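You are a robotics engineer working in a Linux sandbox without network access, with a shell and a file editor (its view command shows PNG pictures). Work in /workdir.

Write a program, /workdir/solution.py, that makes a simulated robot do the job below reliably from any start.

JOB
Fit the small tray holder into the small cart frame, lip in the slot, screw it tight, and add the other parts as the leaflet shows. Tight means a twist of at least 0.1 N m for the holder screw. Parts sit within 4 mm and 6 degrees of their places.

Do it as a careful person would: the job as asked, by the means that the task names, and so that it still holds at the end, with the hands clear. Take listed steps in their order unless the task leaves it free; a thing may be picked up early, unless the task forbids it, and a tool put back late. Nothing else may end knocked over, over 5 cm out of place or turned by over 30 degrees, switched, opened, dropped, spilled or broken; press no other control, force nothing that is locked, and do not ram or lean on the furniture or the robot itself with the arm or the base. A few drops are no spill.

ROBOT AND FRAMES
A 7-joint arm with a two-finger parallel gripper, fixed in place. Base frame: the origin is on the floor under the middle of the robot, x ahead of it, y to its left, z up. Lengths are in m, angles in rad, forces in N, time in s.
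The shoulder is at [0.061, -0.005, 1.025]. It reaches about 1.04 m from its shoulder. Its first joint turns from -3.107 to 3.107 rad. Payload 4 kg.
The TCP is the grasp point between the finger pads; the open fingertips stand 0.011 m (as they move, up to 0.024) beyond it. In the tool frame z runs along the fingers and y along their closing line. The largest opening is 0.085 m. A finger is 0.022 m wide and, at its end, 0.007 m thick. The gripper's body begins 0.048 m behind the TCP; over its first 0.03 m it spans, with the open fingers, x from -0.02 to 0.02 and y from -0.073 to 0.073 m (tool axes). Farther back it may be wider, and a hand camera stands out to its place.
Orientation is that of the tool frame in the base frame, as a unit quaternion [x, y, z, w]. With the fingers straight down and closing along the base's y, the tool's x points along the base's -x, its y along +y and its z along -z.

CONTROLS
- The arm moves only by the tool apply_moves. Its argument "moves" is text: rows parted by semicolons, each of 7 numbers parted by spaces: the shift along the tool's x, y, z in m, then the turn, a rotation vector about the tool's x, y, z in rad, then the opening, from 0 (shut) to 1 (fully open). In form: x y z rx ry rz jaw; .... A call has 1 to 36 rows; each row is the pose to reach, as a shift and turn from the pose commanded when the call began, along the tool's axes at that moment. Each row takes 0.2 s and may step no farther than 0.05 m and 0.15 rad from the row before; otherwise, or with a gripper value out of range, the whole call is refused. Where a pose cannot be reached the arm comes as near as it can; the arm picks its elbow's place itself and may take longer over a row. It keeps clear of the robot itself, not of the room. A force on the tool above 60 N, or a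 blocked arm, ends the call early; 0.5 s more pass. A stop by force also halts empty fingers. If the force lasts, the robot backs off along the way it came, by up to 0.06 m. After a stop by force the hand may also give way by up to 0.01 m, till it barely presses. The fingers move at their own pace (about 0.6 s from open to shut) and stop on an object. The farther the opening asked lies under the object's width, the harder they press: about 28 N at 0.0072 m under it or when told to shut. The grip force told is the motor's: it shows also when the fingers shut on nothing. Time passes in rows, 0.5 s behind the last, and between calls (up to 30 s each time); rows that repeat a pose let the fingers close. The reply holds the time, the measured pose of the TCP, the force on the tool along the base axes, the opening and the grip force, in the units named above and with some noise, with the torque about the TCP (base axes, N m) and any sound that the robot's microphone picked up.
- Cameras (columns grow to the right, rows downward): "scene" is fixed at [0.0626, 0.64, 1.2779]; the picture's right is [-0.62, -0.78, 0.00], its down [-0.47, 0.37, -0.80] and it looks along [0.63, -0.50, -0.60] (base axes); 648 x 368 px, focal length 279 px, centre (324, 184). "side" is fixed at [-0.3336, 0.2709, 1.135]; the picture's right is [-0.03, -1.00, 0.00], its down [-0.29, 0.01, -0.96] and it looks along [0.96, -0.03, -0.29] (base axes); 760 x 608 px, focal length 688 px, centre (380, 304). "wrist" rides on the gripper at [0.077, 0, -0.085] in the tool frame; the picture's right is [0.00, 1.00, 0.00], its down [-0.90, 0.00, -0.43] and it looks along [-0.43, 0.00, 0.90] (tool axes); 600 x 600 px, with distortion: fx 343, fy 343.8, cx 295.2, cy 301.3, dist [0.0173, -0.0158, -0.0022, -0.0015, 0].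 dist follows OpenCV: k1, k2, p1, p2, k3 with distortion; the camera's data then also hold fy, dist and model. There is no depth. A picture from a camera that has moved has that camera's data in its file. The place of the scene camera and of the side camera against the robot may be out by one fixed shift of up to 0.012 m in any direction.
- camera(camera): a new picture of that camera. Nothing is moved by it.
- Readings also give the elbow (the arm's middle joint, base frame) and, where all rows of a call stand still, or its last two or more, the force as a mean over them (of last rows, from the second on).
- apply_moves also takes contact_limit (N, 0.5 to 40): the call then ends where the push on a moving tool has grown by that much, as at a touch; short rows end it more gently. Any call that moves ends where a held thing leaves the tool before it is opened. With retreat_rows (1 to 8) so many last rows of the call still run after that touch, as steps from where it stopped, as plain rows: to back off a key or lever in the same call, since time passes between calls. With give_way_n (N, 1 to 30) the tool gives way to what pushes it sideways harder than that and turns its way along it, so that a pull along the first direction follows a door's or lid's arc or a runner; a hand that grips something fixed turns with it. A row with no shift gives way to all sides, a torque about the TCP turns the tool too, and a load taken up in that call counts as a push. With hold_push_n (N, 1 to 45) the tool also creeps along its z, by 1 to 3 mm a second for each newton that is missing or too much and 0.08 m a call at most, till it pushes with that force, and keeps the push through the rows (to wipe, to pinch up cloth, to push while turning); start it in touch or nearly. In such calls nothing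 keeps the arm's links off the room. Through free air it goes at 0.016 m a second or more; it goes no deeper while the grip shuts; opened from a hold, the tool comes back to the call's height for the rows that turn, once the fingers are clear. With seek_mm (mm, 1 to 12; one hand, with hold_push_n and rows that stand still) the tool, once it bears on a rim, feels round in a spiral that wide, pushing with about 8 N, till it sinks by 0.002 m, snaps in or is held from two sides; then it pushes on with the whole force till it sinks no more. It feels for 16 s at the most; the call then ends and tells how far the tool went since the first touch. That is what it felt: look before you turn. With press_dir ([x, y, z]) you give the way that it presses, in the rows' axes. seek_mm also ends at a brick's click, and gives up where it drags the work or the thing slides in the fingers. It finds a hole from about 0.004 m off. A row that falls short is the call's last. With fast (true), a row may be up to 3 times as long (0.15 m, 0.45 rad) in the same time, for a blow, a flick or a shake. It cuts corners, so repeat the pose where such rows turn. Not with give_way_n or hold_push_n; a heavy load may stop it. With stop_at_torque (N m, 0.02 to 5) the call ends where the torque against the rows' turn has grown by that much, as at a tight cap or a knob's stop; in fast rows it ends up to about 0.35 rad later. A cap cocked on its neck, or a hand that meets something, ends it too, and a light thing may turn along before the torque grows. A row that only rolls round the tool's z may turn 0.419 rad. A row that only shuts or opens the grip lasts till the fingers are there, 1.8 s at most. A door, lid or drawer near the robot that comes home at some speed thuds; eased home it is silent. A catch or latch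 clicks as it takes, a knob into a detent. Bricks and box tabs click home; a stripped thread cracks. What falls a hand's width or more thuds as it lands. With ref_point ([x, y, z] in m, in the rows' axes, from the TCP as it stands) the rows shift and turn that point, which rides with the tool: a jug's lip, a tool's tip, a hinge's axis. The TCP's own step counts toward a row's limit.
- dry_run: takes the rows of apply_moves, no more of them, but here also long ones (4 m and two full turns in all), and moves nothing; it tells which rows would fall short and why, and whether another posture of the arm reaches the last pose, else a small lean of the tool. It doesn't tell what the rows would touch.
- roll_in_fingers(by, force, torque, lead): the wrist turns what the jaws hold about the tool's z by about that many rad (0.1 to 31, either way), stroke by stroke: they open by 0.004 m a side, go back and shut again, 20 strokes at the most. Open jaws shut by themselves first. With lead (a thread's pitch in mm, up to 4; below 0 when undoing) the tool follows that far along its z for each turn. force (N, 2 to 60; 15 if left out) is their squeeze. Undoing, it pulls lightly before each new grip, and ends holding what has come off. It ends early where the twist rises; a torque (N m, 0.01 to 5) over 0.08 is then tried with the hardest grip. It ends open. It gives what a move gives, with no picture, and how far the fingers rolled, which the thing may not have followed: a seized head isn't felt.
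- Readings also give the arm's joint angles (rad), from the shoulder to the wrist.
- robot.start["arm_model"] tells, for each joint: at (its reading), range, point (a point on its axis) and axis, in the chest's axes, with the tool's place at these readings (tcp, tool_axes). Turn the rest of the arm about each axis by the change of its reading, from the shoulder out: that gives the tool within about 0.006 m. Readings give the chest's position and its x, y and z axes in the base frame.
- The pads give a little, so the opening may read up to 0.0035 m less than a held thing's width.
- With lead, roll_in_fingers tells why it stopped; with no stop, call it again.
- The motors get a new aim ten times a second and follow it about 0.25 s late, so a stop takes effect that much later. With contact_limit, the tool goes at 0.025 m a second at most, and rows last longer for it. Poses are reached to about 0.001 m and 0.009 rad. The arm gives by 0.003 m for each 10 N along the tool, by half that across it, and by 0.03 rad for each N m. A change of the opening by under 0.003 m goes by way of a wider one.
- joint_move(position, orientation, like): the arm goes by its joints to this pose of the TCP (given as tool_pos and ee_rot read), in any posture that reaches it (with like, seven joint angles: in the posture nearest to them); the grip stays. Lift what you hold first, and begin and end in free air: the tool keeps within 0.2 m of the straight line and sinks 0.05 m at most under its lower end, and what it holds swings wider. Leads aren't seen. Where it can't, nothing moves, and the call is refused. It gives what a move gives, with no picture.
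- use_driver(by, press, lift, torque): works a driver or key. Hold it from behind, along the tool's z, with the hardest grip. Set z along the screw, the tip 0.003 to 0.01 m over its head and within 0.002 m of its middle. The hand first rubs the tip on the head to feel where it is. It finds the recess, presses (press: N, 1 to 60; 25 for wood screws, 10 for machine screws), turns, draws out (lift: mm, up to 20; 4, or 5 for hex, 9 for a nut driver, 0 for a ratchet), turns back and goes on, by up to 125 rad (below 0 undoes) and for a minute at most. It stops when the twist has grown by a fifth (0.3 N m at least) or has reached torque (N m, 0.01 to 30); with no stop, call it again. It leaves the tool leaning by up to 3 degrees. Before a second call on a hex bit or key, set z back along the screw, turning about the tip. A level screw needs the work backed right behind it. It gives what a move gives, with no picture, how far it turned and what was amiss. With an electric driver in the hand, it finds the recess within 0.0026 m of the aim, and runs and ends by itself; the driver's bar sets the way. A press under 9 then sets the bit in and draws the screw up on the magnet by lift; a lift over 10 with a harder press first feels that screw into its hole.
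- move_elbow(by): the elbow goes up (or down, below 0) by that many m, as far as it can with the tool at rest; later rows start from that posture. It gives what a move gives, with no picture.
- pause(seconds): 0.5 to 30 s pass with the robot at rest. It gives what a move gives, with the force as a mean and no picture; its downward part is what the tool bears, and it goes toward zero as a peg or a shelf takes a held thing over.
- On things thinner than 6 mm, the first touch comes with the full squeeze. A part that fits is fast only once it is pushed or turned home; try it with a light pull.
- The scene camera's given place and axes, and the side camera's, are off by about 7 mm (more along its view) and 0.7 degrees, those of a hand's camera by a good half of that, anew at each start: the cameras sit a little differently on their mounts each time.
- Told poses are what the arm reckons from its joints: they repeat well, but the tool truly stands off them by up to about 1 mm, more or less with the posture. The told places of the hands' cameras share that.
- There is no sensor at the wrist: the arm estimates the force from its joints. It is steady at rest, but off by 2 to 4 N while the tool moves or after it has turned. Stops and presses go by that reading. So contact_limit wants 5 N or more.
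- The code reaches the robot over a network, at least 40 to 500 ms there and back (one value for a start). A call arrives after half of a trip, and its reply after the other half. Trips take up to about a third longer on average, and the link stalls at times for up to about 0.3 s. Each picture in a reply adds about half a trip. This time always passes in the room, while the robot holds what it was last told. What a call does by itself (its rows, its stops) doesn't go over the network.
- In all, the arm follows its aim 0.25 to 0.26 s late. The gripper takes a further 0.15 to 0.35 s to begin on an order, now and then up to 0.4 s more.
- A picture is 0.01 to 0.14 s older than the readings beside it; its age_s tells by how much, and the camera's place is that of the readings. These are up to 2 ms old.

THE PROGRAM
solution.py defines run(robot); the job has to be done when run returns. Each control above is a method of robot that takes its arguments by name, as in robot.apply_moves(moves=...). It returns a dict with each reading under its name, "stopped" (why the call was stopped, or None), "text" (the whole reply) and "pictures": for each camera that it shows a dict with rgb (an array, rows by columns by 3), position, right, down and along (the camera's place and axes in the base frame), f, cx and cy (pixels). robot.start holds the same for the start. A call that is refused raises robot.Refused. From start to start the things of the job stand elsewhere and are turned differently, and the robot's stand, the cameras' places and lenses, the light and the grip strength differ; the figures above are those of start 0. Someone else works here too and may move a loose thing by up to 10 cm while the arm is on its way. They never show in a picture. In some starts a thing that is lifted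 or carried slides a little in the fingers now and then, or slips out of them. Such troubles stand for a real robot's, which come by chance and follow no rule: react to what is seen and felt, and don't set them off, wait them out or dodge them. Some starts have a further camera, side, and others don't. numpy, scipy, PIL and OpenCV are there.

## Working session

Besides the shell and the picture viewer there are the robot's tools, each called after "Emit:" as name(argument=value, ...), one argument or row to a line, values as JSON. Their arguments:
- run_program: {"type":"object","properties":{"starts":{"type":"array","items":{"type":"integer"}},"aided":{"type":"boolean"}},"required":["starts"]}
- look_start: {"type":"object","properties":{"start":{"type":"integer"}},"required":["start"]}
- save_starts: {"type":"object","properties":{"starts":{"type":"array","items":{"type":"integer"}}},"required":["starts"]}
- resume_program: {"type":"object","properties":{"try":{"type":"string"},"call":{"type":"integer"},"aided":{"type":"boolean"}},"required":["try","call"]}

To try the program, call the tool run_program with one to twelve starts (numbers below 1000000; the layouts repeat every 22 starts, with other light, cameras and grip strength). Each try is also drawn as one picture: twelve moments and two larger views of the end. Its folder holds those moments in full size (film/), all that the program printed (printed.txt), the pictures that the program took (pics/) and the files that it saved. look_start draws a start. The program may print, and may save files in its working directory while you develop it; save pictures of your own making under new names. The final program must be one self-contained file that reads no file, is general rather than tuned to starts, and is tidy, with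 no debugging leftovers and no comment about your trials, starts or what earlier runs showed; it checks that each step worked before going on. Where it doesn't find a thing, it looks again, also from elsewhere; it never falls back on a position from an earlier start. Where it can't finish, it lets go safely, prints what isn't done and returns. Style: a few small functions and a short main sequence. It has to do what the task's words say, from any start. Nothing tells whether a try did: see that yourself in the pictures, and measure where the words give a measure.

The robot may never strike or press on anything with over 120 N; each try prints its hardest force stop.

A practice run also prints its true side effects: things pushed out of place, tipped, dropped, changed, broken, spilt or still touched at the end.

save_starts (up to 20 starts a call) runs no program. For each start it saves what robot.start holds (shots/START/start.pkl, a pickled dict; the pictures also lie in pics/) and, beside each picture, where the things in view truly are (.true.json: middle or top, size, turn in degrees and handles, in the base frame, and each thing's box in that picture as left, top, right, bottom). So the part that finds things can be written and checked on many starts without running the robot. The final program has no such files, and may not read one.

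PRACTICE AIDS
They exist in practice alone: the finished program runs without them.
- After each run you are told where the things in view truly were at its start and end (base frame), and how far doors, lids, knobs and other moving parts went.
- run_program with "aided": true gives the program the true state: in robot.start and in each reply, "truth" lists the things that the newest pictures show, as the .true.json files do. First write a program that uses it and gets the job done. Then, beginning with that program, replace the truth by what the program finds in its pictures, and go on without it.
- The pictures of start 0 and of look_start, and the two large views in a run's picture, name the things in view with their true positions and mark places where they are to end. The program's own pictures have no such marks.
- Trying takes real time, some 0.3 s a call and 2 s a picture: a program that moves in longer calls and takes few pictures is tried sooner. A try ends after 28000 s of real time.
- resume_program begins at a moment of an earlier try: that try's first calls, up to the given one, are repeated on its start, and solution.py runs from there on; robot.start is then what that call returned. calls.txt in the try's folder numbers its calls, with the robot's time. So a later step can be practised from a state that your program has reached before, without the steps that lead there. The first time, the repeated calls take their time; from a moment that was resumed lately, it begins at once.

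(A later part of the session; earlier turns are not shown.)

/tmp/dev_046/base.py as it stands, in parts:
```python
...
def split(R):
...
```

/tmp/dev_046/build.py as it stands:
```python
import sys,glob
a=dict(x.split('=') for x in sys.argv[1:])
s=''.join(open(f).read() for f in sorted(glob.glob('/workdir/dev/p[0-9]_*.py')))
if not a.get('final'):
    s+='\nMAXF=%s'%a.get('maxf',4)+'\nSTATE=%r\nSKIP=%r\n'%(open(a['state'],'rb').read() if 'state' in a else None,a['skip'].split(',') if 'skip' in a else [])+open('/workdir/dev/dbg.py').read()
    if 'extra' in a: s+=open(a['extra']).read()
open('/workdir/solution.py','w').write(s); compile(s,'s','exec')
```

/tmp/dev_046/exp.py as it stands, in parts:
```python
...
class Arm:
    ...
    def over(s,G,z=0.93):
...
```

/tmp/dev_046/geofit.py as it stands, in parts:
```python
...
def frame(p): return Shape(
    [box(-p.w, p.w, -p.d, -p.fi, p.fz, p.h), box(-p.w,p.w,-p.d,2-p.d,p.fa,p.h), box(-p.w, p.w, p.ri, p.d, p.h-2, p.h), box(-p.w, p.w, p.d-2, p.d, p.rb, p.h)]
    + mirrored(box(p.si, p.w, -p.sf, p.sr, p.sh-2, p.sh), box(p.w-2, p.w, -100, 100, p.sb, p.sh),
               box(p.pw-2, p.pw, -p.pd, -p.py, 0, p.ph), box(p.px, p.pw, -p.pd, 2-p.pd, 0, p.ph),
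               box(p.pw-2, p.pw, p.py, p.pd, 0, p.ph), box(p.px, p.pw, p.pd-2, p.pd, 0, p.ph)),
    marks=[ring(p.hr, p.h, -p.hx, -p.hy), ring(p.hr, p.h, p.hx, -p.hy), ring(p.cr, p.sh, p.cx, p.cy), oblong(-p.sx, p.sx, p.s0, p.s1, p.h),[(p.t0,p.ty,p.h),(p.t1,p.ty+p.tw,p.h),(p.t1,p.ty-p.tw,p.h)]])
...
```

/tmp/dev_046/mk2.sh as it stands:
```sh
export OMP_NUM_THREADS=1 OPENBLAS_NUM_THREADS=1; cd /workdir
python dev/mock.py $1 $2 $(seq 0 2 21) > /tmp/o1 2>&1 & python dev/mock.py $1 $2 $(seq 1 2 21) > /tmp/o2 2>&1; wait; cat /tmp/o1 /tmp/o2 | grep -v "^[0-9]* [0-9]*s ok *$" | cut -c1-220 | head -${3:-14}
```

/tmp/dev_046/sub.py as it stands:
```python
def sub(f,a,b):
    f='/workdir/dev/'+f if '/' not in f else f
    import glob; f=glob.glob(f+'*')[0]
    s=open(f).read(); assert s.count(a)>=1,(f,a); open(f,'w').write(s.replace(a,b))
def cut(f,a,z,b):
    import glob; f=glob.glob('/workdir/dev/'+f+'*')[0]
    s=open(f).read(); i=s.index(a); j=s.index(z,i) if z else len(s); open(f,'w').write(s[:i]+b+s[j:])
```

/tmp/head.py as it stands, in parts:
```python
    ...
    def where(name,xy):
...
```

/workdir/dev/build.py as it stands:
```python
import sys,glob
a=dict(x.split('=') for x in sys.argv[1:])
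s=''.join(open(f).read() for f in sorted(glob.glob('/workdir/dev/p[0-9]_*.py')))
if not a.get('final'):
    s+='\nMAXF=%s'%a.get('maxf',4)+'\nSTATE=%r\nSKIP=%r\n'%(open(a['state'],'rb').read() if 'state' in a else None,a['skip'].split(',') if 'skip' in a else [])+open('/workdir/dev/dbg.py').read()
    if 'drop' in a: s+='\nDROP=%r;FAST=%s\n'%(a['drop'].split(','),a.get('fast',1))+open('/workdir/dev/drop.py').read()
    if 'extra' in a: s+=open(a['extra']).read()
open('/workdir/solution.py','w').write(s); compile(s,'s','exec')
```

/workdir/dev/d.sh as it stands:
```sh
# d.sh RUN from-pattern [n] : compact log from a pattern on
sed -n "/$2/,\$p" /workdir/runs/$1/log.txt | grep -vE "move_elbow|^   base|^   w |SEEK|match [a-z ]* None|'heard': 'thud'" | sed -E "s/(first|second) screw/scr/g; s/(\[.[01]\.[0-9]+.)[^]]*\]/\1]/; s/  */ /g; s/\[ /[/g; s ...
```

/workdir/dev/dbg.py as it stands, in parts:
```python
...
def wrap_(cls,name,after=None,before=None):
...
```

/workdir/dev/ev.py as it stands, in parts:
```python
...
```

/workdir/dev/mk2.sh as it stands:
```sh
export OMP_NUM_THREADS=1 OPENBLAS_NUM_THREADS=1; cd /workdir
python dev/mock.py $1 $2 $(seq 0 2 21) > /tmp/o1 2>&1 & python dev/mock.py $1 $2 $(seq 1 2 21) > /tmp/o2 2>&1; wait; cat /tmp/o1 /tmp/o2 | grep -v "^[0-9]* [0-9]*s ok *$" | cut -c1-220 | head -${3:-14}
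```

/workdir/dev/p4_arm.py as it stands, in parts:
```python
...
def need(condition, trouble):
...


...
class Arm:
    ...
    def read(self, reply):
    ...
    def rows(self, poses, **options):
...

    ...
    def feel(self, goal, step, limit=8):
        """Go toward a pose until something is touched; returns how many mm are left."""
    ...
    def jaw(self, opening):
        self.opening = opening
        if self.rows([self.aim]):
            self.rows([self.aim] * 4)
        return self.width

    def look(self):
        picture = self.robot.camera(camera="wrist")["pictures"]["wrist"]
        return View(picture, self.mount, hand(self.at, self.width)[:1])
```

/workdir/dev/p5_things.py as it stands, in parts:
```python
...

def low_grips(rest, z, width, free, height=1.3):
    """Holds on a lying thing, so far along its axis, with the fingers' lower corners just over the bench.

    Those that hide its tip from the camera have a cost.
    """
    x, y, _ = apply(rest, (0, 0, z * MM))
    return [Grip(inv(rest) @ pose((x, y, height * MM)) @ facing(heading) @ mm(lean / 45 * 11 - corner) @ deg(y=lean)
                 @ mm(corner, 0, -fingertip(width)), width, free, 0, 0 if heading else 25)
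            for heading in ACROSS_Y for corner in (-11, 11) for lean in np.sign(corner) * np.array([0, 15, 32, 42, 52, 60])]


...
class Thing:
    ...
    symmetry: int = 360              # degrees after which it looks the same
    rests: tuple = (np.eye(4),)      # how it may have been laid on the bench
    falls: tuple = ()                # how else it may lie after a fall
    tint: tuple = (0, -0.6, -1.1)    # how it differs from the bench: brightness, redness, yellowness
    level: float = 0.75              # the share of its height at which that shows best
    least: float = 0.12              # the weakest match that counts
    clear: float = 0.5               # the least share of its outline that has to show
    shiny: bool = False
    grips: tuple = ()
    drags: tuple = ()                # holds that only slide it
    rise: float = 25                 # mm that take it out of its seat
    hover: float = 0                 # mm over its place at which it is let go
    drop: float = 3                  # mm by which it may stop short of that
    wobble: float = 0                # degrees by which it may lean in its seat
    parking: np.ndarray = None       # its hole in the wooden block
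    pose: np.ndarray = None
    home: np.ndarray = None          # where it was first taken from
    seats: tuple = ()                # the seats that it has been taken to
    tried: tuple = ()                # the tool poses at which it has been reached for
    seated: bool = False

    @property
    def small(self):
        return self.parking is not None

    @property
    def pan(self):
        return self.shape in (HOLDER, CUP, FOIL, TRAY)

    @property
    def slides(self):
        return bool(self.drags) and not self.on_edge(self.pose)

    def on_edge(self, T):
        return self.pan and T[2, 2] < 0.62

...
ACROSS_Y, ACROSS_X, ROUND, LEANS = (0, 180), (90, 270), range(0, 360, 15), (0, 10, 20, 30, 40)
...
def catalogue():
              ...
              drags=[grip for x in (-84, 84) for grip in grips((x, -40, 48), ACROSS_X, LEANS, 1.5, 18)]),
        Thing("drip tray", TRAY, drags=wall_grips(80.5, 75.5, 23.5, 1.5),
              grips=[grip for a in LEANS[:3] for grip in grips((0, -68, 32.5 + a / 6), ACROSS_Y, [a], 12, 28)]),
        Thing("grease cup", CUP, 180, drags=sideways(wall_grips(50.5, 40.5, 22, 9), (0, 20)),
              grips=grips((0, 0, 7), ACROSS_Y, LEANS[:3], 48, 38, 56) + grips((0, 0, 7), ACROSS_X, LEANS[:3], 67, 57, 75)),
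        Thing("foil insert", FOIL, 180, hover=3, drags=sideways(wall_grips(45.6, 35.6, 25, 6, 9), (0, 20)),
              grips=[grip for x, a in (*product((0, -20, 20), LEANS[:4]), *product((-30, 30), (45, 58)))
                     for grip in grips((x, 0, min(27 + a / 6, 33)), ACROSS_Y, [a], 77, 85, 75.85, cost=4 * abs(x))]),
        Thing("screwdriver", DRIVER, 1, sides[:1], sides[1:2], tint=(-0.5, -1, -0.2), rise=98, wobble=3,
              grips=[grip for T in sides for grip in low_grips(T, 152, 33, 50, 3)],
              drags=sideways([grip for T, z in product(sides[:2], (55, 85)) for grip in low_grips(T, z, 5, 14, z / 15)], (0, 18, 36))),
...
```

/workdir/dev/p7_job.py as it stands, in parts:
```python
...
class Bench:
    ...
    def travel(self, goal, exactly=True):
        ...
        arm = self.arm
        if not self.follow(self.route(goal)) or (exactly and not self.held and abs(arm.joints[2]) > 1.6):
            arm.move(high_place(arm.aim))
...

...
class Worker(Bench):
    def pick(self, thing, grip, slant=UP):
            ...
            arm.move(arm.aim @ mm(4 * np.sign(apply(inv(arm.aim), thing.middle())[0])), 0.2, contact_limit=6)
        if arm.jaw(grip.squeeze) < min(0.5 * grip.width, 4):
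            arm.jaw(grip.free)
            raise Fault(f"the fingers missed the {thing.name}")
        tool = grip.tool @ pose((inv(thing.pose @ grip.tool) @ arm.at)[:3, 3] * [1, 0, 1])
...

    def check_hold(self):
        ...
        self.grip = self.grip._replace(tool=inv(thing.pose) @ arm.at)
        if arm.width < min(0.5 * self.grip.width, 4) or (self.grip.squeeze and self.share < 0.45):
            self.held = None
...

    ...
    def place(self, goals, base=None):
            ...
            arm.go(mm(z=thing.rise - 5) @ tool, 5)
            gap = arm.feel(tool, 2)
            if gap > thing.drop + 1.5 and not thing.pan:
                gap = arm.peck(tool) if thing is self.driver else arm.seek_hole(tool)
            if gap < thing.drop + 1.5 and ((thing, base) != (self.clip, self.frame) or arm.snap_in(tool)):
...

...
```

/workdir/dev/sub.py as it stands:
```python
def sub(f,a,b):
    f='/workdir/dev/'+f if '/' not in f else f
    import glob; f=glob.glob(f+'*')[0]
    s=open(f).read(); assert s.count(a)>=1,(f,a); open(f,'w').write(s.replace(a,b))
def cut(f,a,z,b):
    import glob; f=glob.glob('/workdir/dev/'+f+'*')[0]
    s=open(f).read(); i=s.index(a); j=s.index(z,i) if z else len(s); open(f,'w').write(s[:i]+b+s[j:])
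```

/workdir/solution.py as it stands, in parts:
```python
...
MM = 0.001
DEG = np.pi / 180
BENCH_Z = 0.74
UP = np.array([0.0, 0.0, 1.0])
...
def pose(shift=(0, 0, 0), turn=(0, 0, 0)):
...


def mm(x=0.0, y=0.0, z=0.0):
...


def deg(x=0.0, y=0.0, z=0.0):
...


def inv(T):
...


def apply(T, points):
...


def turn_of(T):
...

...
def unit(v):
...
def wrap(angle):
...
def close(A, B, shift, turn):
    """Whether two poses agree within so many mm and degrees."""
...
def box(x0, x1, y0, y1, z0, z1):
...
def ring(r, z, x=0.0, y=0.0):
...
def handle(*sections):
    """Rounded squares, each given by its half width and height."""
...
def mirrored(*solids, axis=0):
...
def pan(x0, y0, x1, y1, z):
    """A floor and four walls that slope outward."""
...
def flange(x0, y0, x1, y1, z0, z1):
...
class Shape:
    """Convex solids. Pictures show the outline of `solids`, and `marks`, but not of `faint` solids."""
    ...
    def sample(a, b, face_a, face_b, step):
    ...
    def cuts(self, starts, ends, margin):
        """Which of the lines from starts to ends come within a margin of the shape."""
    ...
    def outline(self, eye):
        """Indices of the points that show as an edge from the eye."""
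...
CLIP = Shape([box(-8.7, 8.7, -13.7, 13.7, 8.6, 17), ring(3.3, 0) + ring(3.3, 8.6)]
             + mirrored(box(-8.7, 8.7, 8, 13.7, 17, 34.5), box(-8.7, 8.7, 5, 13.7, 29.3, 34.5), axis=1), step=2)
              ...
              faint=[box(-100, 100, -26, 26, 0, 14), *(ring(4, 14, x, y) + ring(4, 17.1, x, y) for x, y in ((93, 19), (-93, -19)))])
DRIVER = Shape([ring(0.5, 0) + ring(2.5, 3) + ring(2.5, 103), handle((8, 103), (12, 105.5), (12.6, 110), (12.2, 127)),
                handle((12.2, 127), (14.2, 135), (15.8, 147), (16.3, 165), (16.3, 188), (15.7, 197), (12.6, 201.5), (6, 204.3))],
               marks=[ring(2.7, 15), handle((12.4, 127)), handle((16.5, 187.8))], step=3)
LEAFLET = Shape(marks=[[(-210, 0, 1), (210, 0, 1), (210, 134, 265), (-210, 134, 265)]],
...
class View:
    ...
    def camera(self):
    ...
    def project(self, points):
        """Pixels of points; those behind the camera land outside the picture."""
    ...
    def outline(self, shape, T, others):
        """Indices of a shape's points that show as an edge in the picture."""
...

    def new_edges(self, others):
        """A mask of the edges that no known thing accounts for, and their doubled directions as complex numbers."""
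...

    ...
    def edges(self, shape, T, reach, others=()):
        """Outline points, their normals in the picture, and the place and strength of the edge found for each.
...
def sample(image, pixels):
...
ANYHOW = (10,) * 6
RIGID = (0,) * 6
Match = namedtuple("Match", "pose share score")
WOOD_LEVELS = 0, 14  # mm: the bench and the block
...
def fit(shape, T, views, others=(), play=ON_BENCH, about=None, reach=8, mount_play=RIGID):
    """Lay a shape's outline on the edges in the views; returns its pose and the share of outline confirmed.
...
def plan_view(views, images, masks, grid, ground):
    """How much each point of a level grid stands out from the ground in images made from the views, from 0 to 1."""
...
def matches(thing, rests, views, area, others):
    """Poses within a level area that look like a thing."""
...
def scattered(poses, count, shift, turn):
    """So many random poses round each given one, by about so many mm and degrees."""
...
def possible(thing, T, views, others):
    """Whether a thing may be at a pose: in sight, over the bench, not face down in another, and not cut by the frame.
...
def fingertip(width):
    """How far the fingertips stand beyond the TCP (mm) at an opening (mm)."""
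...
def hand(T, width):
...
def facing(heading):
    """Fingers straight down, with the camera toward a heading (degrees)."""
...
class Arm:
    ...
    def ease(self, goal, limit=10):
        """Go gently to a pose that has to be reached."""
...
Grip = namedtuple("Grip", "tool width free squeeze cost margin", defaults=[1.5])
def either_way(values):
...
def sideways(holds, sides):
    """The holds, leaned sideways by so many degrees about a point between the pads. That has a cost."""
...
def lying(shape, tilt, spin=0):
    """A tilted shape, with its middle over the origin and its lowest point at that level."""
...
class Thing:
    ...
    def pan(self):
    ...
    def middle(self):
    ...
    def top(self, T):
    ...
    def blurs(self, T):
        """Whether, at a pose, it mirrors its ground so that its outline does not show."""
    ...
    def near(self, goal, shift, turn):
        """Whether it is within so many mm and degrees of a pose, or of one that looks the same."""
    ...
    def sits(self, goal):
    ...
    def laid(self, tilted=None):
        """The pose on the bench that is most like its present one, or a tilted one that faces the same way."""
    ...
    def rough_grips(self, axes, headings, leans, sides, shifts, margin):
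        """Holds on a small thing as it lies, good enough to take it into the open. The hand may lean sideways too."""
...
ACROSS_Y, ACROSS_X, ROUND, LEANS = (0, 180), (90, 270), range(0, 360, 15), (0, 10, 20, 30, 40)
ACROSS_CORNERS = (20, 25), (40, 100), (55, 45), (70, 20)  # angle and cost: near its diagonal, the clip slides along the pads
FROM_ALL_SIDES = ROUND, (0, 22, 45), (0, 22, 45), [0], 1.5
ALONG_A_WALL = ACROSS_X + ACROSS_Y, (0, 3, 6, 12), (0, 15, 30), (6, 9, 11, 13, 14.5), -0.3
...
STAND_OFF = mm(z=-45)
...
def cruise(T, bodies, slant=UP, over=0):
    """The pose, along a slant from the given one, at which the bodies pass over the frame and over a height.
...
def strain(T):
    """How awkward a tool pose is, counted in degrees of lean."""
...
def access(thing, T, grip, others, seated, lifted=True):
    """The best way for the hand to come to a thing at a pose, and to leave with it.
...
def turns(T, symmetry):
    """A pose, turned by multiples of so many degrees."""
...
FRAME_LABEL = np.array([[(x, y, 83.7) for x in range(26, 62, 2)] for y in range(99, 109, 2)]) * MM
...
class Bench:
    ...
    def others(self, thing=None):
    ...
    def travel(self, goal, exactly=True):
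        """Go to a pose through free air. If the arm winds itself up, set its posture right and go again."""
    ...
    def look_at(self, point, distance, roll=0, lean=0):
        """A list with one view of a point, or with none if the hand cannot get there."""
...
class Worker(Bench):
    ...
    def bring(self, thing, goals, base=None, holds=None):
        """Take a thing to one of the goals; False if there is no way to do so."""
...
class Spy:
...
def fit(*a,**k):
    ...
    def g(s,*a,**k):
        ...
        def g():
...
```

```bash
cd /workdir; sed -n '/== lay in/,/== put in the strainer/p' runs/070_start146/log.txt | grep -v "SHORT\|match" | tr -s ' ' | cut -c1-150 | head -50; sed -n 276,296p runs/070_start146/calls.txt | tr '\n' ';'; echo; sh dev/d.sh 070_start155 "@174 " 14 170;
```

```text
== lay in the foil insert @264 t=985 cpu=52
 @264 pick foil insert [341.7 -91.8 0. ] y93 t0.0 roll/lean [39. 0. 0.] w 77
 @266 move_elbow [341.8 -92.1 133.5] [1.0, 1.7, -1.2] 0.0848 {'out of reach, approached as far as the arm can': 'row 1'}
 @268 confirm foil insert 0.94 moved [-0.3 0.7 0. 0. 0. -0. ] [341. -92.1 0. ] y93 t0.0 TRUE d[ 0.6 -1.5 -0.5] t0
 w 76.5 f 0.5
 @275 hold foil insert w76.5 ['0.94', '0.94', '0.79', '0.78', '0.74', '0.75', '0.94', '0.72', '0.73', '0.44', '0.62', '0.94', '0.76', '0.71', '0.24'] 
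 @275 over [ 1.4 1. 21.7] y-180 t0.0 roll/lean [84. 0. 1.]
 @277 hold foil insert w76.5 ['0.96', '0.96', '0.79', '0.91', '0.70', '0.74', '0.96', '0.96', '0.71', '0.49', '0.57', '0.97', '0.73', '0.74', '0.21'] 
 base 0.64 [0.3 0.2]
 release at [ 1.4 1. 24.4] y-180 t0.3
 @282 confirm foil insert 0.81 moved [-0.4 -0.2 0. 0. 0. 0.2] [ 1.6 1. 21.7] y-180 t0.0 TRUE d[ 1.4 -0.1 0.8] t0
== lay on the drip tray @283 t=1025 cpu=53
 @283 pick drip tray [278.6 100.4 0. ] y43 t0.0 roll/lean [-20. -0. -0.] w 12
 @285 move_elbow [325.5 50.8 146.3] [0.7, -1.4, -1.2] 0.0275 {'out of reach, approached as far as the arm can': 'row 1'}
 @287 confirm drip tray 0.95 moved [-0.8 -0.1 -0. 0. 0. -0. ] [278.1 99.8 0. ] y43 t0.0 TRUE d[ 0.8 -0.2 0.4] t0
 w 12.5 f 37.0
 @294 REFUSED joint_move it found no way there; nothing moved
 @296 move_elbow [155.6 -42.3 307.6] [-0.7, -0.1, -2.7] 0.0125 {'out of reach, approached as far as the arm can': 'row 1'}
 @299 FAULT a pose is out of reach ([-0.28, 1.11, 2.06, 1.48, 2.04, -2.04, -3.07], 'clock: 1056.3\ntool_pos: [0.3055, -0.3799, 1.0382]\nee_rot: [-0.57
 @300 hold drip tray w12.5 ['0.90', '0.90', '0.45', '0.34', '0.75', '0.90', '0.90', '0.89', '0.39', '0.48', '0.49', '0.90', '0.89', '0.47', '0.36'] [-
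 @303 move_elbow [325.1 52.6 181.6] [2.5, 1.0, -4.2] 0.0125 {'out of reach, approached as far as the arm can': 'row 1'}
 @305 hold drip tray w12.5 ['0.92', '0.92', '0.39', '0.38', '0.46', '0.92', '0.92', '0.92', '0.92', '0.49', '0.54', '0.92', '0.92', '0.45', '0.34'] [ 
 @305 over [278.1 99.8 0. ] y43 t0.0 roll/lean [-20. 0. 0.]
 @308 hold drip tray w12.5 ['0.94', '0.94', '0.42', '0.38', '0.80', '0.94', '0.94', '0.94', '0.94', '0.49', '0.93', '0.94', '0.94', '0.48', '0.33'] [-
 release at [277.4 100.1 -0.3] y44 t0.2
 @313 confirm drip tray 0.96 moved [0.6 0.7 0. 0. 0. 0.2] [278.1 100.7 0. ] y44 t0.0 TRUE d[ 0.1 -0.4 0.4] t0
 @324 SEEK drip tray [278. 101.2 0. ] y44 t0.0
 @324 pick drip tray [278. 101.2 0. ] y44 t0.0 roll/lean [-20. 0. 0.] w 12
 @327 confirm drip tray 0.95 moved [ 0.2 -0.4 0. 0. 0. 0.1] [278.4 101. 0. ] y44 t0.0 TRUE d[-0.2 -0.8 0.4] t0
 w 12.5 f 36.7
 @334 hold drip tray w12.5 ['0.89', '0.89', '0.43', '0.37', '0.50', '0.89', '0.89', '0.89', '0.50', '0.52', '0.85', '0.89', '0.89', '0.50', '0.43'] [-
 @334 over [ 1.2 0.7 65.9] y0 t0.0 roll/lean [-97. -0. -0.]
 @336 hold drip tray w12.5 ['0.88', '0.88', '0.40', '0.36', '0.84', '0.88', '0.88', '0.88', '0.47', '0.53', '0.87', '0.88', '0.88', '0.46', '0.35'] [-
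 base 0.89 [-2.1 -0.2]
 release at [-1.5 0.6 66.2] y0 t0.3
 @341 confirm drip tray 0.87 moved [-0.8 1.1 0. 0. 0. 0.2] [-1.8 1.6 65.9] y0 t0.0 TRUE d[ 0.6 -0.7 1.5] t0
== put in the strainer @342 t=1154 cpu=59
276 1014.6 s apply_moves;277 1014.9 s camera;278 1016.8 s apply_moves;279 1019.9 s apply_moves;280 1021.3 s apply_moves;281 1023.5 s apply_moves;282 1023.8 s camera;283 1025.4 s apply_moves;284 1031.0 s apply_moves;285 1032.2 s move_elbow;286 1034.9 s apply_moves;287 1035.2 s camera;288 1036.6 s apply_moves;289 1040.6 s apply_moves;290 1042.0 s apply_moves;291 1044.2 s apply_moves;292 1046.6 s apply_moves;293 1048.8 s apply_moves;294 1050.7 s apply_moves;295 1052.2 s apply_moves;296 1053.3 s move_elbow;
 @174 confirm screwdriver 0.89 [-554 -16 4] y-45 t86 TRUE d[0] t157
 match screwdriver [-555 -15 4] y-45 t86 0.99/0.46 alt [-410 -162 4] y139 t86 0.24/0.46 TRUE d[0] t157
 match tray holder [-190 -5 19] y75 t23 0.85/0.30 alt [-185 -6 0] y77 t0 0.28/0.22 TRUE d[0] t24
 @188 pick tray holder [-190 -5 19] y75 t23 [-39 -24 1] w 26
 @191 confirm tray holder 0.77 [-189 -6 19] y75 t23 TRUE d[0 -0 0] t24
 release at [-317 -49 1] y135 t0.3
 @203 confirm tray holder 0.87 [-316 -47 0] y136 t0 TRUE d[-0 -1 0] t0
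 match tray holder [-317 -47 0] y136 t0 0.85/0.51 TRUE d[0] t0
 @210 pick tray holder [-317 -47 0] y136 t0 [7 0 -0] w 26
 @213 confirm tray holder 0.86 [-316 -48 0] y136 t0 TRUE d[-0 -1 0] t0
 @220 hold tray holder w25 [0.89] [-0 -0 0 0 -0 0] TRUE d[-0 -0 0] t0
 @220 over [-318 -48 0] y135 t0 [6 -0 -0]
 @222 hold tray holder w25 [0.91] [0 0 0 0 -0 0] TRUE d[0 -0 -0] t0
 release at [-317 -49 2] y135 t0.3
```

```bash
cd /workdir; cat > /tmp/e.py <<'E'
exec(open('/workdir/dev/sub.py').read())
# steep foil holds only on edge
sub('p5','''    grips: tuple = ()
''','''    holds: tuple = ()
    edge_holds: tuple = ()           # holds that serve only while it stands on its edge
''')
sub('p5','grips=','holds=')
sub('p5','''    @property
    def slides(self):''','''    @property
    def grips(self):
        return [*self.holds, *self.edge_holds] if self.edge_holds and self.on_edge(self.pose) else self.holds

    @property
    def slides(self):''')
cut('p5','''              holds=[grip for x, a in (*product((0, -20, 20)''','''        Thing("screwdriver"''','''              holds=rim_grips((0, -20, 20), LEANS[:4]), edge_holds=rim_grips((-30, 30), (45, 58))),
''')
sub('p5','''def low_grips(''','''def rim_grips(shifts, leans):
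    """Light holds across the rim of the foil insert. Those off its middle have a cost."""
    return [grip for x, lean in product(shifts, leans)
            for grip in grips((x, 0, min(27 + lean / 6, 33)), ACROSS_Y, [lean], 77, 85, 75.85, cost=4 * abs(x))]


def low_grips(''')
# is anything between the fingers
sub('p4','''    def look(self):''','''    def empty(self, grip):
        """Whether the fingers have shut on nothing."""
        return self.width < min(0.5 * grip.width, 4)

    def wound_up(self):
        """Whether the elbow has swung out or the wrist has flipped over."""
        return abs(self.joints[2]) > 1.6 or self.joints[5] < -0.5

    def look(self):''')
sub('p4','''            self.rows([self.aim] * 4)
        return self.width
''','''            self.rows([self.aim] * 4)
''')
sub('p7','''        if arm.jaw(grip.squeeze) < min(0.5 * grip.width, 4):
''','''        arm.jaw(grip.squeeze)
        if arm.empty(grip):
''')
sub('p7','if arm.width < min(0.5 * self.grip.width, 4) or (','if arm.empty(self.grip) or (')
sub('p7','''            gap = arm.feel(tool, 2)
''','''            gap = arm.feel(tool, 2)
            need(not arm.empty(self.grip), f"the {thing.name} left the fingers")
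''')
sub('p7','not self.held and abs(arm.joints[2]) > 1.6)','not self.held and arm.wound_up())')
sub('dbg','''CAMS=[]''','''CAMS=[]
wrap_(Arm,'swing',None,lambda s,g:print('   swing from',np.round(s.joints,1).tolist()))''')
E
python /tmp/e.py; grep -n "jaw(" dev/p*.py dev/mock.py dev/drop.py | grep -v "^dev/p7.*  arm.jaw" | cut -c1-160; python dev/build.py maxf=1; timeout 200 python dev/mock.py 13 | head; sed -n 1,29p dev/mock.py | cut -c1-260; cat dev/ev.sh dev/from_case.py
```

```text
dev/p4_arm.py:179:    def jaw(self, opening):
13 12s ok   
# kinematic mock: python dev/mock.py [v] [seed=N] layouts...   (runs the built solution.py with perfect perception)
import sys,os,io,contextlib; sys.path.insert(0,'/workdir/dev'); os.makedirs('/tmp/mock',exist_ok=True); os.chdir('/workdir')
_a=open('/workdir/dev/offplan.py').read().split("if __name__")[0]; exec(_a); _P6=P6
exec(compile(open('/workdir/solution.py').read(),'solution.py','exec')); os.chdir('/tmp/mock')
class Fake:
    class Refused(Exception): pass
    def __init__(s): s.T=pose((.48,-.1,1.08))@facing(0); s.w=85; s.obj=None; s.t=0; s.bad=[]; s.start=s.rep()
    def rep(s,**k): return dict(tool_pos=s.T[:3,3].copy(),ee_rot=Rotation.from_matrix(s.T[:3,:3]).as_quat(),grip_width=s.w*MM,gripper_force=0,clock=s.t,**{'joint angles':[0]*6+[polar(s.T)[3]]},**k)
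    def apply_moves(s,moves,**k):
        R=np.array([r.split() for r in moves.split(';')],float); assert len(R)<=36; P=[s.T]+[s.T@pose(r[:3],r[3:6]) for r in R]
        for A,B in zip(P,P[1:]): assert close(A,B,50,.15/DEG),'row too long'
        if not reachable(P[-1]) and P[-1][2,3]<1.06: s.bad.append('reach@%d'%LAST.get('n',0))
        if W.frame.pose is not None and collides(hand(np.eye(4),s.w),[mm(z=4)@T for T in P],W.others(W.held or s.th),-.5) and len(R)!=9 and s.w not in(56,75) and abs(s.w-56)>.1: s.bad.append('hit@%d'%LAST.get('n',0))
        s.T=P[-1]; s.w=R[-1,6]*85; s.t+=.2*len(R)+.7
        if s.w<1 or abs(s.w-75.85)<.01: s.w=s.obj
        return s.rep(**({'heard':'snap'} if len(R)==9 and W.held is W.clip else {}))
    def camera(s,camera):
        C=s.T@CAM; return s.rep(pictures={'wrist':dict(rgb=np.zeros((600,600,3),np.uint8),right=C[:3,0],down=C[:3,1],along=C[:3,2],position=C[:3,3],f=343,cx=300,cy=300)})
    def roll_in_fingers(s,**k): return s.rep(stopped='twist',**{'fingers rolled':14})
    use_driver=roll_in_fingers
    def pause(s,**k): return s.rep()
def fit(shape,T,*a,**k): LAST.setdefault('shares',[]).append((T,.9)); return T,.9
_pick=Worker.pick
def pick(s,th,g,*a): R.obj=18 if g.width==31 else g.width; R.th=th; return _pick(s,th,g,*a)
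Worker.pick=pick
def seek(s,th):
    if th.pose[2,2]>.8 and not th.seated: th.pose=pose((*th.pose[:2,3],BENCH_Z))@deg(z=np.arctan2(th.pose[1,0],th.pose[0,0])/DEG)
    elif -.55<th.pose[2,2]<-.45: th.pose=pose((*th.middle()[:2],BENCH_Z))@deg(z=np.arctan2(th.pose[1,2],th.pose[0,2])/DEG)@[*th.rests,*th.falls][1]
Bench.seek=seek
export OMP_NUM_THREADS=1 OPENBLAS_NUM_THREADS=1; cd /workdir; python dev/ev.py "$1" "$2" 0 > /tmp/o1 2>&1 & python dev/ev.py "$1" "$2" 1 > /tmp/o2 2>&1; wait; cat /tmp/o1 /tmp/o2 | head -40
# usage: from_case.py RUN N < body  -> builds solution.py that restores the case at call N and runs body(w)
import sys,pickle,subprocess
run,n=sys.argv[1],int(sys.argv[2])
c=[c for c in pickle.load(open('/workdir/runs/%s/cases.pkl'%run,'rb')) if c['n']<=n and c['name']!='frame'][-1]
open('/tmp/x.py','w').write('''
CASE=pickle.loads(%r)
%s
def steps(w):
    global W; W=w; c=CASE; w.arm.mount[:]=c['mount']; w.robot.n=LAST['n']=%d; w.arm.opening=min(85,w.arm.width)
    for t,T in zip(w.things,c['poses']): t.pose=T
    th=next(t for t in w.things if t.name==c['name'])
    if c['kind']=='hold': w.held=th; w.grip=Grip(c['tool'],c['width'],c['width']+18,0,0); w.arm.opening=0
    return [('x',lambda:body(w))]
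'''%(pickle.dumps(c),sys.stdin.read(),n))
subprocess.run('python /workdir/dev/build.py extra=/tmp/x.py',shell=True)
```

```bash
cd /workdir; timeout 250 sh dev/ev.sh '070_start15[0456]' driver | cut -c1-160; timeout 320 sh dev/mk2.sh | cut -c1-200; cat /tmp/o1 /tmp/o2 | wc -l
```

```text
70_150@207 river ok4 t86/101 0.97/0.44 3s; 70_150@429 river ok3 t86/101 0.97/0.42 3s; 70_154@267 river ok4 t86/0 0.96/0.44 3s; 70_155@120 river ok5 t86/0 0.95/0
16 86s ['Stopped: the hand cannot get at the second screw. Not done: '] ['@18 the hand cannot get at the second screw']  [-49.2 122.3   0. ] y-0 t0.0 
7 22s ok  ['reach@164', 'reach@170'] 
22
```

```bash
cd /workdir; python dev/build.py final=1; python - <<'E'
import re,ast,collections
s=open('/workdir/solution.py').read()
c=collections.Counter(re.findall(r'[A-Za-z_]\w*',re.sub(r'""".*?"""|#[^\n]*','',s,flags=re.S)))
t=ast.parse(s)
names={n.name for n in ast.walk(t) if isinstance(n,(ast.FunctionDef,ast.ClassDef))}|{n.id for n in ast.walk(t) if isinstance(n,ast.Name) and isinstance(n.ctx,ast.Store)}|{n.attr for n in ast.walk(t) if isinstance(n,ast.Attribute) and isinstance(n.ctx,ast.Store)}|{a.name for n in ast.walk(t) if isinstance(n,ast.ImportFrom) for a in n.names}
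print([n for n in names if c[n]<2])
E
grep -n '.\{121,\}' dev/p*.py | sed 's/^dev\/\(p.\)[a-z_]*.py/\1/'
```

```text
[]
p1:161:                cut[near] |= np.where(slope < 0, meets, 0).max(0, initial=0) < np.where(slope > 0, meets, 1).min(0, initial=1)
p2:22:             faint=pan(39, 37, 61.7, 58.6, 21) + flange(60.7, 57.6, 81, 76, 20.5, 21.9) + flange(80, 75, 81, 76, 21, 31))
p2:30:              faint=[box(-100, 100, -26, 26, 0, 14), *(ring(4, 14, x, y) + ring(4, 17.1, x, y) for x, y in ((93, 19), (-93, -19)))])
p2:32:                handle((12.2, 127), (14.2, 135), (15.8, 147), (16.3, 165), (16.3, 188), (15.7, 197), (12.6, 201.5), (6, 204.3))],
p2:37:                  + [box(-600, 600, -500, -242, -2, 0), box(-900, 900, 455, 700, 0, 900), box(332, 850, 302, 455, 0, 150)], step=30)
p3:62:        """How much each pixel looks like a shiny thing on dull metal: warmer, but less so than wood, and full of edges."""
p3:65:        between = cv2.morphologyEx(np.float32(abs((warmth - grey) / (wood - grey) - 0.42) < 0.3), cv2.MORPH_OPEN, np.ones((4, 4)))
p3:173:    return cv2.dilate(cv2.erode(np.uint8(tops).reshape(grid.shape[:2]), None, iterations=3), None, iterations=3 + overhang)
p3:191:    plan = plan_view(views, images, masks, grid + (0.5 if thing.blurs(rest) else thing.level) * thing.top(rest) * UP, ground)
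p3:233:    poses[:, :3, :3] = Rotation.from_rotvec(np.random.normal(0, turn, (len(poses), 3)) * DEG).as_matrix() @ poses[:, :3, :3]
p3:243:        yield from (frame @ deg(z=side) @ mm(118 - x[z < 84].min(), y) @ T for side in range(0, 360, 90) for y in range(-120, 121, 10))
p3:247:    """Guesses at how a shape lies near a point after a fall from a pose: swarms of poses climb toward the edges in the views."""
p3:315:    if low[2] < BENCH_Z - 4 * MM or (T[2, 2] < -0.3 and any(shape.cuts(*apply(inv(U), core)[:, None], 0) for shape, U in others)):
p3:321:        views = [view for view in views if low[2] < BENCH_Z + 4 * MM and unit((view.camera - T)[:3, 3]) @ T[:3, 2] > 0.35]
p3:323:    return any(len(view.outline(thing.shape, T, others)) > part * len(thing.shape.outline(apply(inv(T), view.camera[:3, 3])))
p3:329:    good = [m for m in found if m.share > thing.clear and m.share * m.score > thing.least and possible(thing, m.pose, views, others)]
p3:347:        guesses = [U @ pose(-shape.middle) for k in (0.3, 1) for U in scattered([seat @ pose(shape.middle)], 20, 5 * k, 20 * k)]
p4:71:    return abs(np.arctan2(R[1, 2], R[0, 2])) < 1.9 and R[2, 2] > np.cos(1.97) and abs(np.arctan2(R[2, 1], R[2, 0])) < most_roll
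p4:112:            a[3] = b[3] + wrap(a[3] - b[3]) if abs(wrap(a[3] - b[3])) < 0.15 else self.joints[6] + wrap(a[3] - self.joints[6])
p4:157:        """Probe round the spot where the held thing has met a rim, until it goes in; returns how many mm it stays over the goal."""
p5:12:    return [Grip(mm(*point) @ facing(heading) @ deg(y=lean) @ mm(z=depth - fingertip(width)), width, free, squeeze, cost)
p5:28:    return deg(z=min(range(-60, 61), key=lambda a: abs(np.ptp(shape.points @ (deg(z=a) @ tool)[:3, 1]) / MM + 0.7 - width)
p5:60:            for heading in ACROSS_Y for corner in (-11, 11) for lean in np.sign(corner) * np.array([0, 15, 32, 42, 52, 60])]
p5:131:        return fit(self.shape, self.pose, views, others, (4, 4, 0, lean, lean, 5), pose(self.middle()), 24 if lean else 12)
p5:134:        """Its pose between the pads, where it may have slid or swivelled, and the share of its outline that the view confirms."""
p5:149:        """Of the poses that look like a given one, that which keeps its last heading, or lies the way its holds are drawn."""
p5:164:        return any(close(self.pose @ middle, goal @ deg(z=a) @ middle, shift, turn) for a in range(0, 360, self.symmetry))
p5:173:        return pose((*T[:2, 3], BENCH_Z), np.arctan2(T[1, 0] - T[0, 1], T[0, 0] + T[1, 1]) * UP) @ (rest if tilted is None else tilted)
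p5:182:            T = middle @ facing(heading) @ mm(shift + lean / 45 * 11 - corner, 0, 5) @ deg(y=lean) @ deg(x=side) @ mm(corner)
p5:190:                holds.append(Grip(inv(self.pose) @ T, width, width + 9, 0, 2 * width + abs(side) + 200 * (1 - covered), margin))
p5:195:ACROSS_CORNERS = (20, 25), (40, 100), (55, 45), (70, 20)  # angle and cost: near its diagonal, the clip slides along the pads
p5:199:SLIPS = [mm(z=5), deg(x=12), deg(x=-12), *map(mm, either_way((0, 4.5, 10))), *(deg(y=a) for a in either_way((7, 14, 22)))]
p5:223:              holds=grips((0, 0, 7), ACROSS_Y, LEANS[:3], 48, 38, 56) + grips((0, 0, 7), ACROSS_X, LEANS[:3], 67, 57, 75)),
p5:228:              drags=sideways([grip for T, z in product(sides[:2], (55, 85)) for grip in low_grips(T, z, 5, 14, z / 15)], (0, 18, 36))),
p5:231:              holds=grips((0, 0, 17.5), ROUND, LEANS, 14, 27) + grips((0, 0, 8), ACROSS_Y, range(70, 181, 10), 40, 52, depth=4)),
p5:232:        Thing("hose clip", CLIP, 180, (np.eye(4), clip), (clip_on_edge, lying(CLIP, 180)), (0, 0.7, -0.3), parking=mm(18, 0, 4.8),
p5:233:              holds=grips((0, 0, 23), ACROSS_X, LEANS, 17.4, 29) + grips((0, 0, 23), ACROSS_Y, (*LEANS, 150, 180), 27.4, 39)
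p5:234:              + [grip for a, cost in ACROSS_CORNERS for grip in grips((0, 0, 24), (a, -a, 180 + a, 180 - a), LEANS, 31, 40, cost=cost)]
p6:42:    """A pose like the given one, but high over the bench, at an easy distance from the shoulder, and with a share of its lean."""
p6:79:        legs = [[back, cruise(back, empty, slant, thing.top(T))], [start, cruise(start, empty + load, slant)]][:1 + lifted]
p6:102:    return [pose(k * (goal - start)[:3, 3]) @ start @ pose(turn=k * turn_of(inv(start) @ goal)) for k in np.linspace(0, 1, 17)]
p6:110:    for grip in sorted([*thing.grips, *thing.drags], key=lambda g: g.cost + strain(thing.pose @ g.tool) + strain(goal @ g.tool)):
p6:128:    """The moves that take a thing to one of the goals by one of the holds: directly, or with a change of grip on the bench."""
p6:134:            known[key] = access(thing, T, grip, others, thing.seated if T is thing.pose else seated and any(T is U for U in goals))
p7:5:SURVEY = (-240, -50), (-470, -50), (-470, 200), (-240, 200), (0, 210), (260, 200), (490, 150), (490, -50), (260, -50), (0, -150)
p7:80:            T = max(matches(frame, frame.rests, views, (pose((0.45, 0, BENCH_Z)), 0.45, 0.8), []), key=lambda m: m.score).pose
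p7:84:                T, share = max(fits, key=lambda f: f[1] + 2 * sample(view.tones, view.project(apply(f[0], FRAME_LABEL)))[..., 0].std())
p7:101:            area = (frame.pose @ mm(0, 300), 0.36, 0.2) if thing is self.leaflet else (frame.pose @ mm(0, 80), 0.59, 0.32)
p7:116:            views = [view for roll, lean in ((-100, -12), (0, 22), (100, -12)) for view in self.look_at(point, 300, roll, lean)]
p7:145:        self.travel(cruise(thing.pose @ grip.tool @ STAND_OFF, hand(np.eye(4), grip.free), slant, thing.top(thing.pose)))
p7:185:            T, share = fit(base.shape, base.pose, [view], self.others(base), (1, 1, 0, 0, 0, 0.1), pose(goal[:3, 3]), 12)
p7:214:            tool, arm.heard = mm(*np.cross(arm.aim[:3, 1], UP) * along_pads + thing.hover * UP) @ goal @ self.grip.tool, ""
p7:277:            ways += [(mm(z=2) @ thing.laid(), thing.rough_grips(self.frame.pose, *kind)) for kind in (FROM_ALL_SIDES, ALONG_A_WALL)]
p7:311:            if (thing.seated and thing.sits(goals[0]) and thing is not self.clip) or self.bring(thing, goals, base, holds):
p7:399:            need(self.share > 0.55 and close(self.grip.tool, self.planned.tool, 18, 30) and self.grip.tool[2, 2] < -np.cos(4 * DEG),
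p7:425:            if driver.near(driver.home, 20, 20) or self.bring(driver, [driver.home]) or self.bring(driver, turns(driver.home, 90)):
```

```bash
cd /workdir; mkdir -p bak_pre_tidy; cp dev/p*.py bak_pre_tidy/; cp solution.py /tmp/pre_tidy.py; cat > /tmp/e.py <<'EOF'
import glob
R={
('p1',161):'''                enters = np.where(slope < 0, meets, 0).max(0, initial=0)
                leaves = np.where(slope > 0, meets, 1).min(0, initial=1)
                cut[near] |= enters < leaves''',
('p2',22):'''             faint=pan(39, 37, 61.7, 58.6, 21) + flange(60.7, 57.6, 81, 76, 20.5, 21.9)
             + flange(80, 75, 81, 76, 21, 31))''',
('p2',30):'''              faint=[box(-100, 100, -26, 26, 0, 14),
                     *(ring(4, 14, x, y) + ring(4, 17.1, x, y) for x, y in ((93, 19), (-93, -19)))])''',
('p2',31):'''DRIVER = Shape(
    [ring(0.5, 0) + ring(2.5, 3) + ring(2.5, 103), handle((8, 103), (12, 105.5), (12.6, 110), (12.2, 127)),''',
('p2',32):'''     handle((12.2, 127), (14.2, 135), (15.8, 147), (16.3, 165), (16.3, 188), (15.7, 197), (12.6, 201.5), (6, 204.3))],''',
('p2',33):'''    marks=[ring(2.7, 15), handle((12.4, 127)), handle((16.5, 187.8))], step=3)''',
('p2',36):'''SURROUNDS = Shape(faint=[*mirrored(box(596, 900, -500, 450, -2, 0)), box(-600, 600, -500, -242, -2, 0),''',
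('p2',37):'''                         box(-900, 900, 455, 700, 0, 900), box(332, 850, 302, 455, 0, 150)], step=30)''',
('p3',62):'''        """How like a shiny thing on dull metal each pixel is: warmer, but less so than wood, and full of edges."""''',
('p3',65):'''        between = np.float32(abs((warmth - grey) / (wood - grey) - 0.42) < 0.3)
        between = cv2.morphologyEx(between, cv2.MORPH_OPEN, np.ones((4, 4)))''',
('p3',173):'''    tops = cv2.erode(np.uint8(tops).reshape(grid.shape[:2]), None, iterations=3)
    return cv2.dilate(tops, None, iterations=3 + overhang)''',
('p3',191):'''    level = (0.5 if thing.blurs(rest) else thing.level) * thing.top(rest)
    plan = plan_view(views, images, masks, grid + level * UP, ground)''',
('p3',233):'''    spins = Rotation.from_rotvec(np.random.normal(0, turn, (len(poses), 3)) * DEG)
    poses[:, :3, :3] = spins.as_matrix() @ poses[:, :3, :3]''',
('p3',243):'''        for side, y in product(range(0, 360, 90), range(-120, 121, 10)):
            yield frame @ deg(z=side) @ mm(118 - x[z < 84].min(), y) @ T''',
('p3',247):'''    """Guesses at how a shape lies near a point after a fall from a pose: swarms of poses climb toward the edges."""''',
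('p3',315):'''    if low[2] < BENCH_Z - 4 * MM:
        return False
    if T[2, 2] < -0.3 and any(shape.cuts(*apply(inv(U), core)[:, None], 0) for shape, U in others):''',
('p3',321):'''        views = [v for v in views if low[2] < BENCH_Z + 4 * MM and unit((v.camera - T)[:3, 3]) @ T[:3, 2] > 0.35]''',
('p3',323):'''    return any(len(view.outline(thing.shape, T, others))''',
('p3',324):'''               > part * len(thing.shape.outline(apply(inv(T), view.camera[:3, 3]))) for view in views)''',
('p3',329):'''    good = [m for m in found
            if m.share > thing.clear and m.share * m.score > thing.least and possible(thing, m.pose, views, others)]''',
('p3',347):'''        middle = seat @ pose(shape.middle)
        guesses = [U @ pose(-shape.middle) for k in (0.3, 1) for U in scattered([middle], 20, 5 * k, 20 * k)]''',
('p4',71):'''    twist, roll = np.arctan2(R[1, 2], R[0, 2]), np.arctan2(R[2, 1], R[2, 0])
    return abs(twist) < 1.9 and R[2, 2] > np.cos(1.97) and abs(roll) < most_roll''',
('p4',112):'''            roll = b[3] if abs(wrap(a[3] - b[3])) < 0.15 else self.joints[6]
            a[3] = roll + wrap(a[3] - roll)''',
('p4',157):'''        """Probe round the spot where the held thing has met a rim, until it goes in; returns how many mm are left."""''',
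('p5',12):'''    back = mm(z=depth - fingertip(width))
    return [Grip(mm(*point) @ facing(heading) @ deg(y=lean) @ back, width, free, squeeze, cost)''',
('p5',28):'''    def misfit(angle):
        return abs(np.ptp(shape.points @ (deg(z=angle) @ tool)[:3, 1]) / MM + 0.7 - width) + abs(angle) / 20
''',
('p5',29):'''    return deg(z=min(range(-60, 61), key=misfit)) @ tool''',
('p5',60):'''            for heading, corner in product(ACROSS_Y, (-11, 11))
            for lean in np.sign(corner) * np.array([0, 15, 32, 42, 52, 60])]''',
('p5',131):'''        play = 4, 4, 0, lean, lean, 5
        return fit(self.shape, self.pose, views, others, play, pose(self.middle()), 24 if lean else 12)''',
('p5',134):'''        """Its pose between the pads, where it may have slid or swivelled, and the share of its outline confirmed."""''',
('p5',149):'''        """Of the poses that look like a given one, that which keeps its last heading or lies as its holds expect."""''',
('p5',164):'''        return any(close(self.pose @ middle, goal @ deg(z=a) @ middle, shift, turn)
                   for a in range(0, 360, self.symmetry))''',
('p5',173):'''        heading = np.arctan2(T[1, 0] - T[0, 1], T[0, 0] + T[1, 1])
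        return pose((*T[:2, 3], BENCH_Z), heading * UP) @ (rest if tilted is None else tilted)''',
('p5',182):'''            T = middle @ facing(heading) @ mm(shift + lean / 45 * 11 - corner, 0, 5)
            T = T @ deg(y=lean) @ deg(x=side) @ mm(corner)''',
('p5',190):'''                cost = 2 * width + abs(side) + 200 * (1 - covered)
                holds.append(Grip(inv(self.pose) @ T, width, width + 9, 0, cost, margin))''',
('p5',195):'''ACROSS_CORNERS = (20, 25), (40, 100), (55, 45), (70, 20)  # angle and cost: near its diagonal, the clip slides''',
('p5',199):'''SLIPS = [mm(z=5), deg(x=12), deg(x=-12), *map(mm, either_way((0, 4.5, 10))),
         *(deg(y=a) for a in either_way((7, 14, 22)))]''',
('p5',223):'''              holds=grips((0, 0, 7), ACROSS_Y, LEANS[:3], 48, 38, 56)
              + grips((0, 0, 7), ACROSS_X, LEANS[:3], 67, 57, 75)),''',
('p5',228):'''              drags=[grip for T, z in product(sides[:2], (55, 85))
                     for grip in sideways(low_grips(T, z, 5, 14, z / 15), (0, 18, 36))]),''',
('p5',231):'''              holds=grips((0, 0, 17.5), ROUND, LEANS, 14, 27)
              + grips((0, 0, 8), ACROSS_Y, range(70, 181, 10), 40, 52, depth=4)),''',
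('p5',232):'''        Thing("hose clip", CLIP, 180, (np.eye(4), clip), (clip_on_edge, lying(CLIP, 180)), tint=(0, 0.7, -0.3),
              parking=mm(18, 0, 4.8),''',
('p5',233):'''              holds=grips((0, 0, 23), ACROSS_X, LEANS, 17.4, 29)
              + grips((0, 0, 23), ACROSS_Y, (*LEANS, 150, 180), 27.4, 39)''',
('p5',234):'''              + [grip for a, cost in ACROSS_CORNERS
                 for grip in grips((0, 0, 24), (a, -a, 180 + a, 180 - a), LEANS, 31, 40, cost=cost)]''',
('p6',42):'''    """A pose like the given one, but high up, at an easy distance from the shoulder, and with a share of its lean."""''',
('p6',79):'''        legs = [[back, cruise(back, empty, slant, thing.top(T))]]
        if lifted:
            legs.append([start, cruise(start, empty + load, slant)])''',
('p6',102):'''    shift, turn = (goal - start)[:3, 3], turn_of(inv(start) @ goal)
    return [pose(k * shift) @ start @ pose(turn=k * turn) for k in np.linspace(0, 1, 17)]''',
('p6',110):'''    holds = [*thing.grips, *thing.drags]
    for grip in sorted(holds, key=lambda g: g.cost + strain(thing.pose @ g.tool) + strain(goal @ g.tool)):''',
('p6',128):'''    """The moves that take a thing to one of the goals by one of the holds: directly, or by way of the bench."""''',
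('p6',134):'''            in_seat = thing.seated if T is thing.pose else seated and any(T is U for U in goals)
            known[key] = access(thing, T, grip, others, in_seat)''',
('p7',5):'''SURVEY = [(-240, -50), (-470, -50), (-470, 200), (-240, 200), (0, 210),
          (260, 200), (490, 150), (490, -50), (260, -50), (0, -150)]
THREE_SIDES = (-100, -12), (0, 22), (100, -12)  # roll and lean of the hand for a close look''',
('p7',80):'''            found = matches(frame, frame.rests, views, (pose((0.45, 0, BENCH_Z)), 0.45, 0.8), [])
            T = max(found, key=lambda match: match.score).pose''',
('p7',84):'''                T, share = max(fits, key=lambda pair: pair[1] + 2 * view.contrast(apply(pair[0], FRAME_LABEL)))''',
('p7',101):'''            y, half_x, half_y = (300, 0.36, 0.2) if thing is self.leaflet else (80, 0.59, 0.32)
            area = frame.pose @ mm(0, y), half_x, half_y''',
('p7',116):'''            views = [view for roll, lean in THREE_SIDES for view in self.look_at(point, 300, roll, lean)]''',
('p7',145):'''        back = thing.pose @ grip.tool @ STAND_OFF
        self.travel(cruise(back, hand(np.eye(4), grip.free), slant, thing.top(thing.pose)))''',
('p7',146):'''        arm.ease(back)''',
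('p7',185):'''            T, share = fit(base.shape, base.pose, [view], self.others(base), HARDLY, pose(goal[:3, 3]), 12)''',
('p7',214):'''            tool = mm(*np.cross(arm.aim[:3, 1], UP) * along_pads + thing.hover * UP) @ goal @ self.grip.tool
            arm.heard = ""''',
('p7',277):'''            for kind in (FROM_ALL_SIDES, ALONG_A_WALL):
                ways.append((mm(z=2) @ thing.laid(), thing.rough_grips(self.frame.pose, *kind)))''',
('p7',311):'''            there = thing.seated and thing.sits(goals[0]) and thing is not self.clip
            if there or self.bring(thing, goals, base, holds):''',
('p7',399):'''            straight = close(self.grip.tool, self.planned.tool, 18, 30) and self.grip.tool[2, 2] < -np.cos(4 * DEG)''',
('p7',400):'''            need(self.share > 0.55 and straight, "the screwdriver sits askew in the fingers")''',
('p7',425):'''            choices = [driver.home], turns(driver.home, 90)
            if driver.near(driver.home, 20, 20) or any(self.bring(driver, goals) for goals in choices):''',
}
for p in sorted({k[0] for k in R}):
    f=glob.glob('/workdir/dev/'+p+'_*')[0]; L=open(f).read().split('\n')
    for (q,n),t in R.items():
        if q==p:
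            if len(L[n-1])<=120: print(p,n,L[n-1])
            L[n-1]=t
    open(f,'w').write('\n'.join(L))
exec(open('/workdir/dev/sub.py').read())
sub('p3','RIGID = (0,) * 6\n','HARDLY = (1, 1, 0, 0, 0, 0.1)\nRIGID = (0,) * 6\n')
sub('p3','''    def new_edges(self''','''    def contrast(self, points):
        return sample(self.tones, self.project(points))[..., 0].std()

    def new_edges(self''')
import re
for f in sorted(glob.glob('/workdir/dev/p[0-9]_*')):
    s=open(f).read().strip('\n')+('\n' if 'p8' in f else '\n\n\n'); open(f,'w').write(s)
EOF
python /tmp/e.py; python dev/build.py final=1; grep -c '.\{121,\}' solution.py; grep -n '.\{121,\}' solution.py; wc -l solution.py; python - <<'E'
import runpy,numpy as np
a=runpy.run_path('/tmp/pre_tidy.py'); b=runpy.run_path('/workdir/solution.py')
for s,t in zip(a['catalogue'](),b['catalogue']()):
    print(t.name,np.array_equal(s.shape.points,t.shape.points),all(len(getattr(s,k))==len(getattr(t,k)) and all(np.allclose(g[0],h[0]) and g[1:]==h[1:] for g,h in zip(getattr(s,k),getattr(t,k))) for k in('holds','drags','edge_holds')),s.tint==t.tint,end='; ')
print(np.array_equal(a['SURROUNDS'].points,b['SURROUNDS'].points))
E
mkdir -p /tmp/mock_pre; cp /tmp/mock/log* /tmp/mock_pre/; python dev/build.py maxf=1; timeout 400 sh dev/mk2.sh | cut -c1-200; for i in $(seq 0 21); do diff <(grep -v cpu /tmp/mock/log$i) <(grep -v cpu /tmp/mock_pre/log$i) | wc -l; done | tr '\n' ' '
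```

```text
p2 31 DRIVER = Shape([ring(0.5, 0) + ring(2.5, 3) + ring(2.5, 103), handle((8, 103), (12, 105.5), (12.6, 110), (12.2, 127)),
p2 33                marks=[ring(2.7, 15), handle((12.4, 127)), handle((16.5, 187.8))], step=3)
p2 36 SURROUNDS = Shape(faint=mirrored(box(596, 900, -500, 450, -2, 0))
p3 324                for view in views)
p5 29                      + abs(a) / 20)) @ tool
p7 146         arm.ease(thing.pose @ grip.tool @ STAND_OFF)
p7 400                  "the screwdriver sits askew in the fingers")
0
1669 solution.py
frame True True True; leaflet True True True; wooden block True True True; tray holder True True True; drip tray True True True; grease cup True True True; foil insert True True True; screwdriver True True True; strainer True True True; hose clip True True True; first screw True True True; second screw True True True; True
16 83s ['Stopped: the hand cannot get at the second screw. Not done: '] ['@18 the hand cannot get at the second screw']  [-49.2 122.3   0. ] y-0 t0.0 
7 21s ok  ['reach@164', 'reach@170'] 
0 0 0 0 0 0 0 0 0 0 0 0 0 0 0 0 0 0 0 0 0 0 
```

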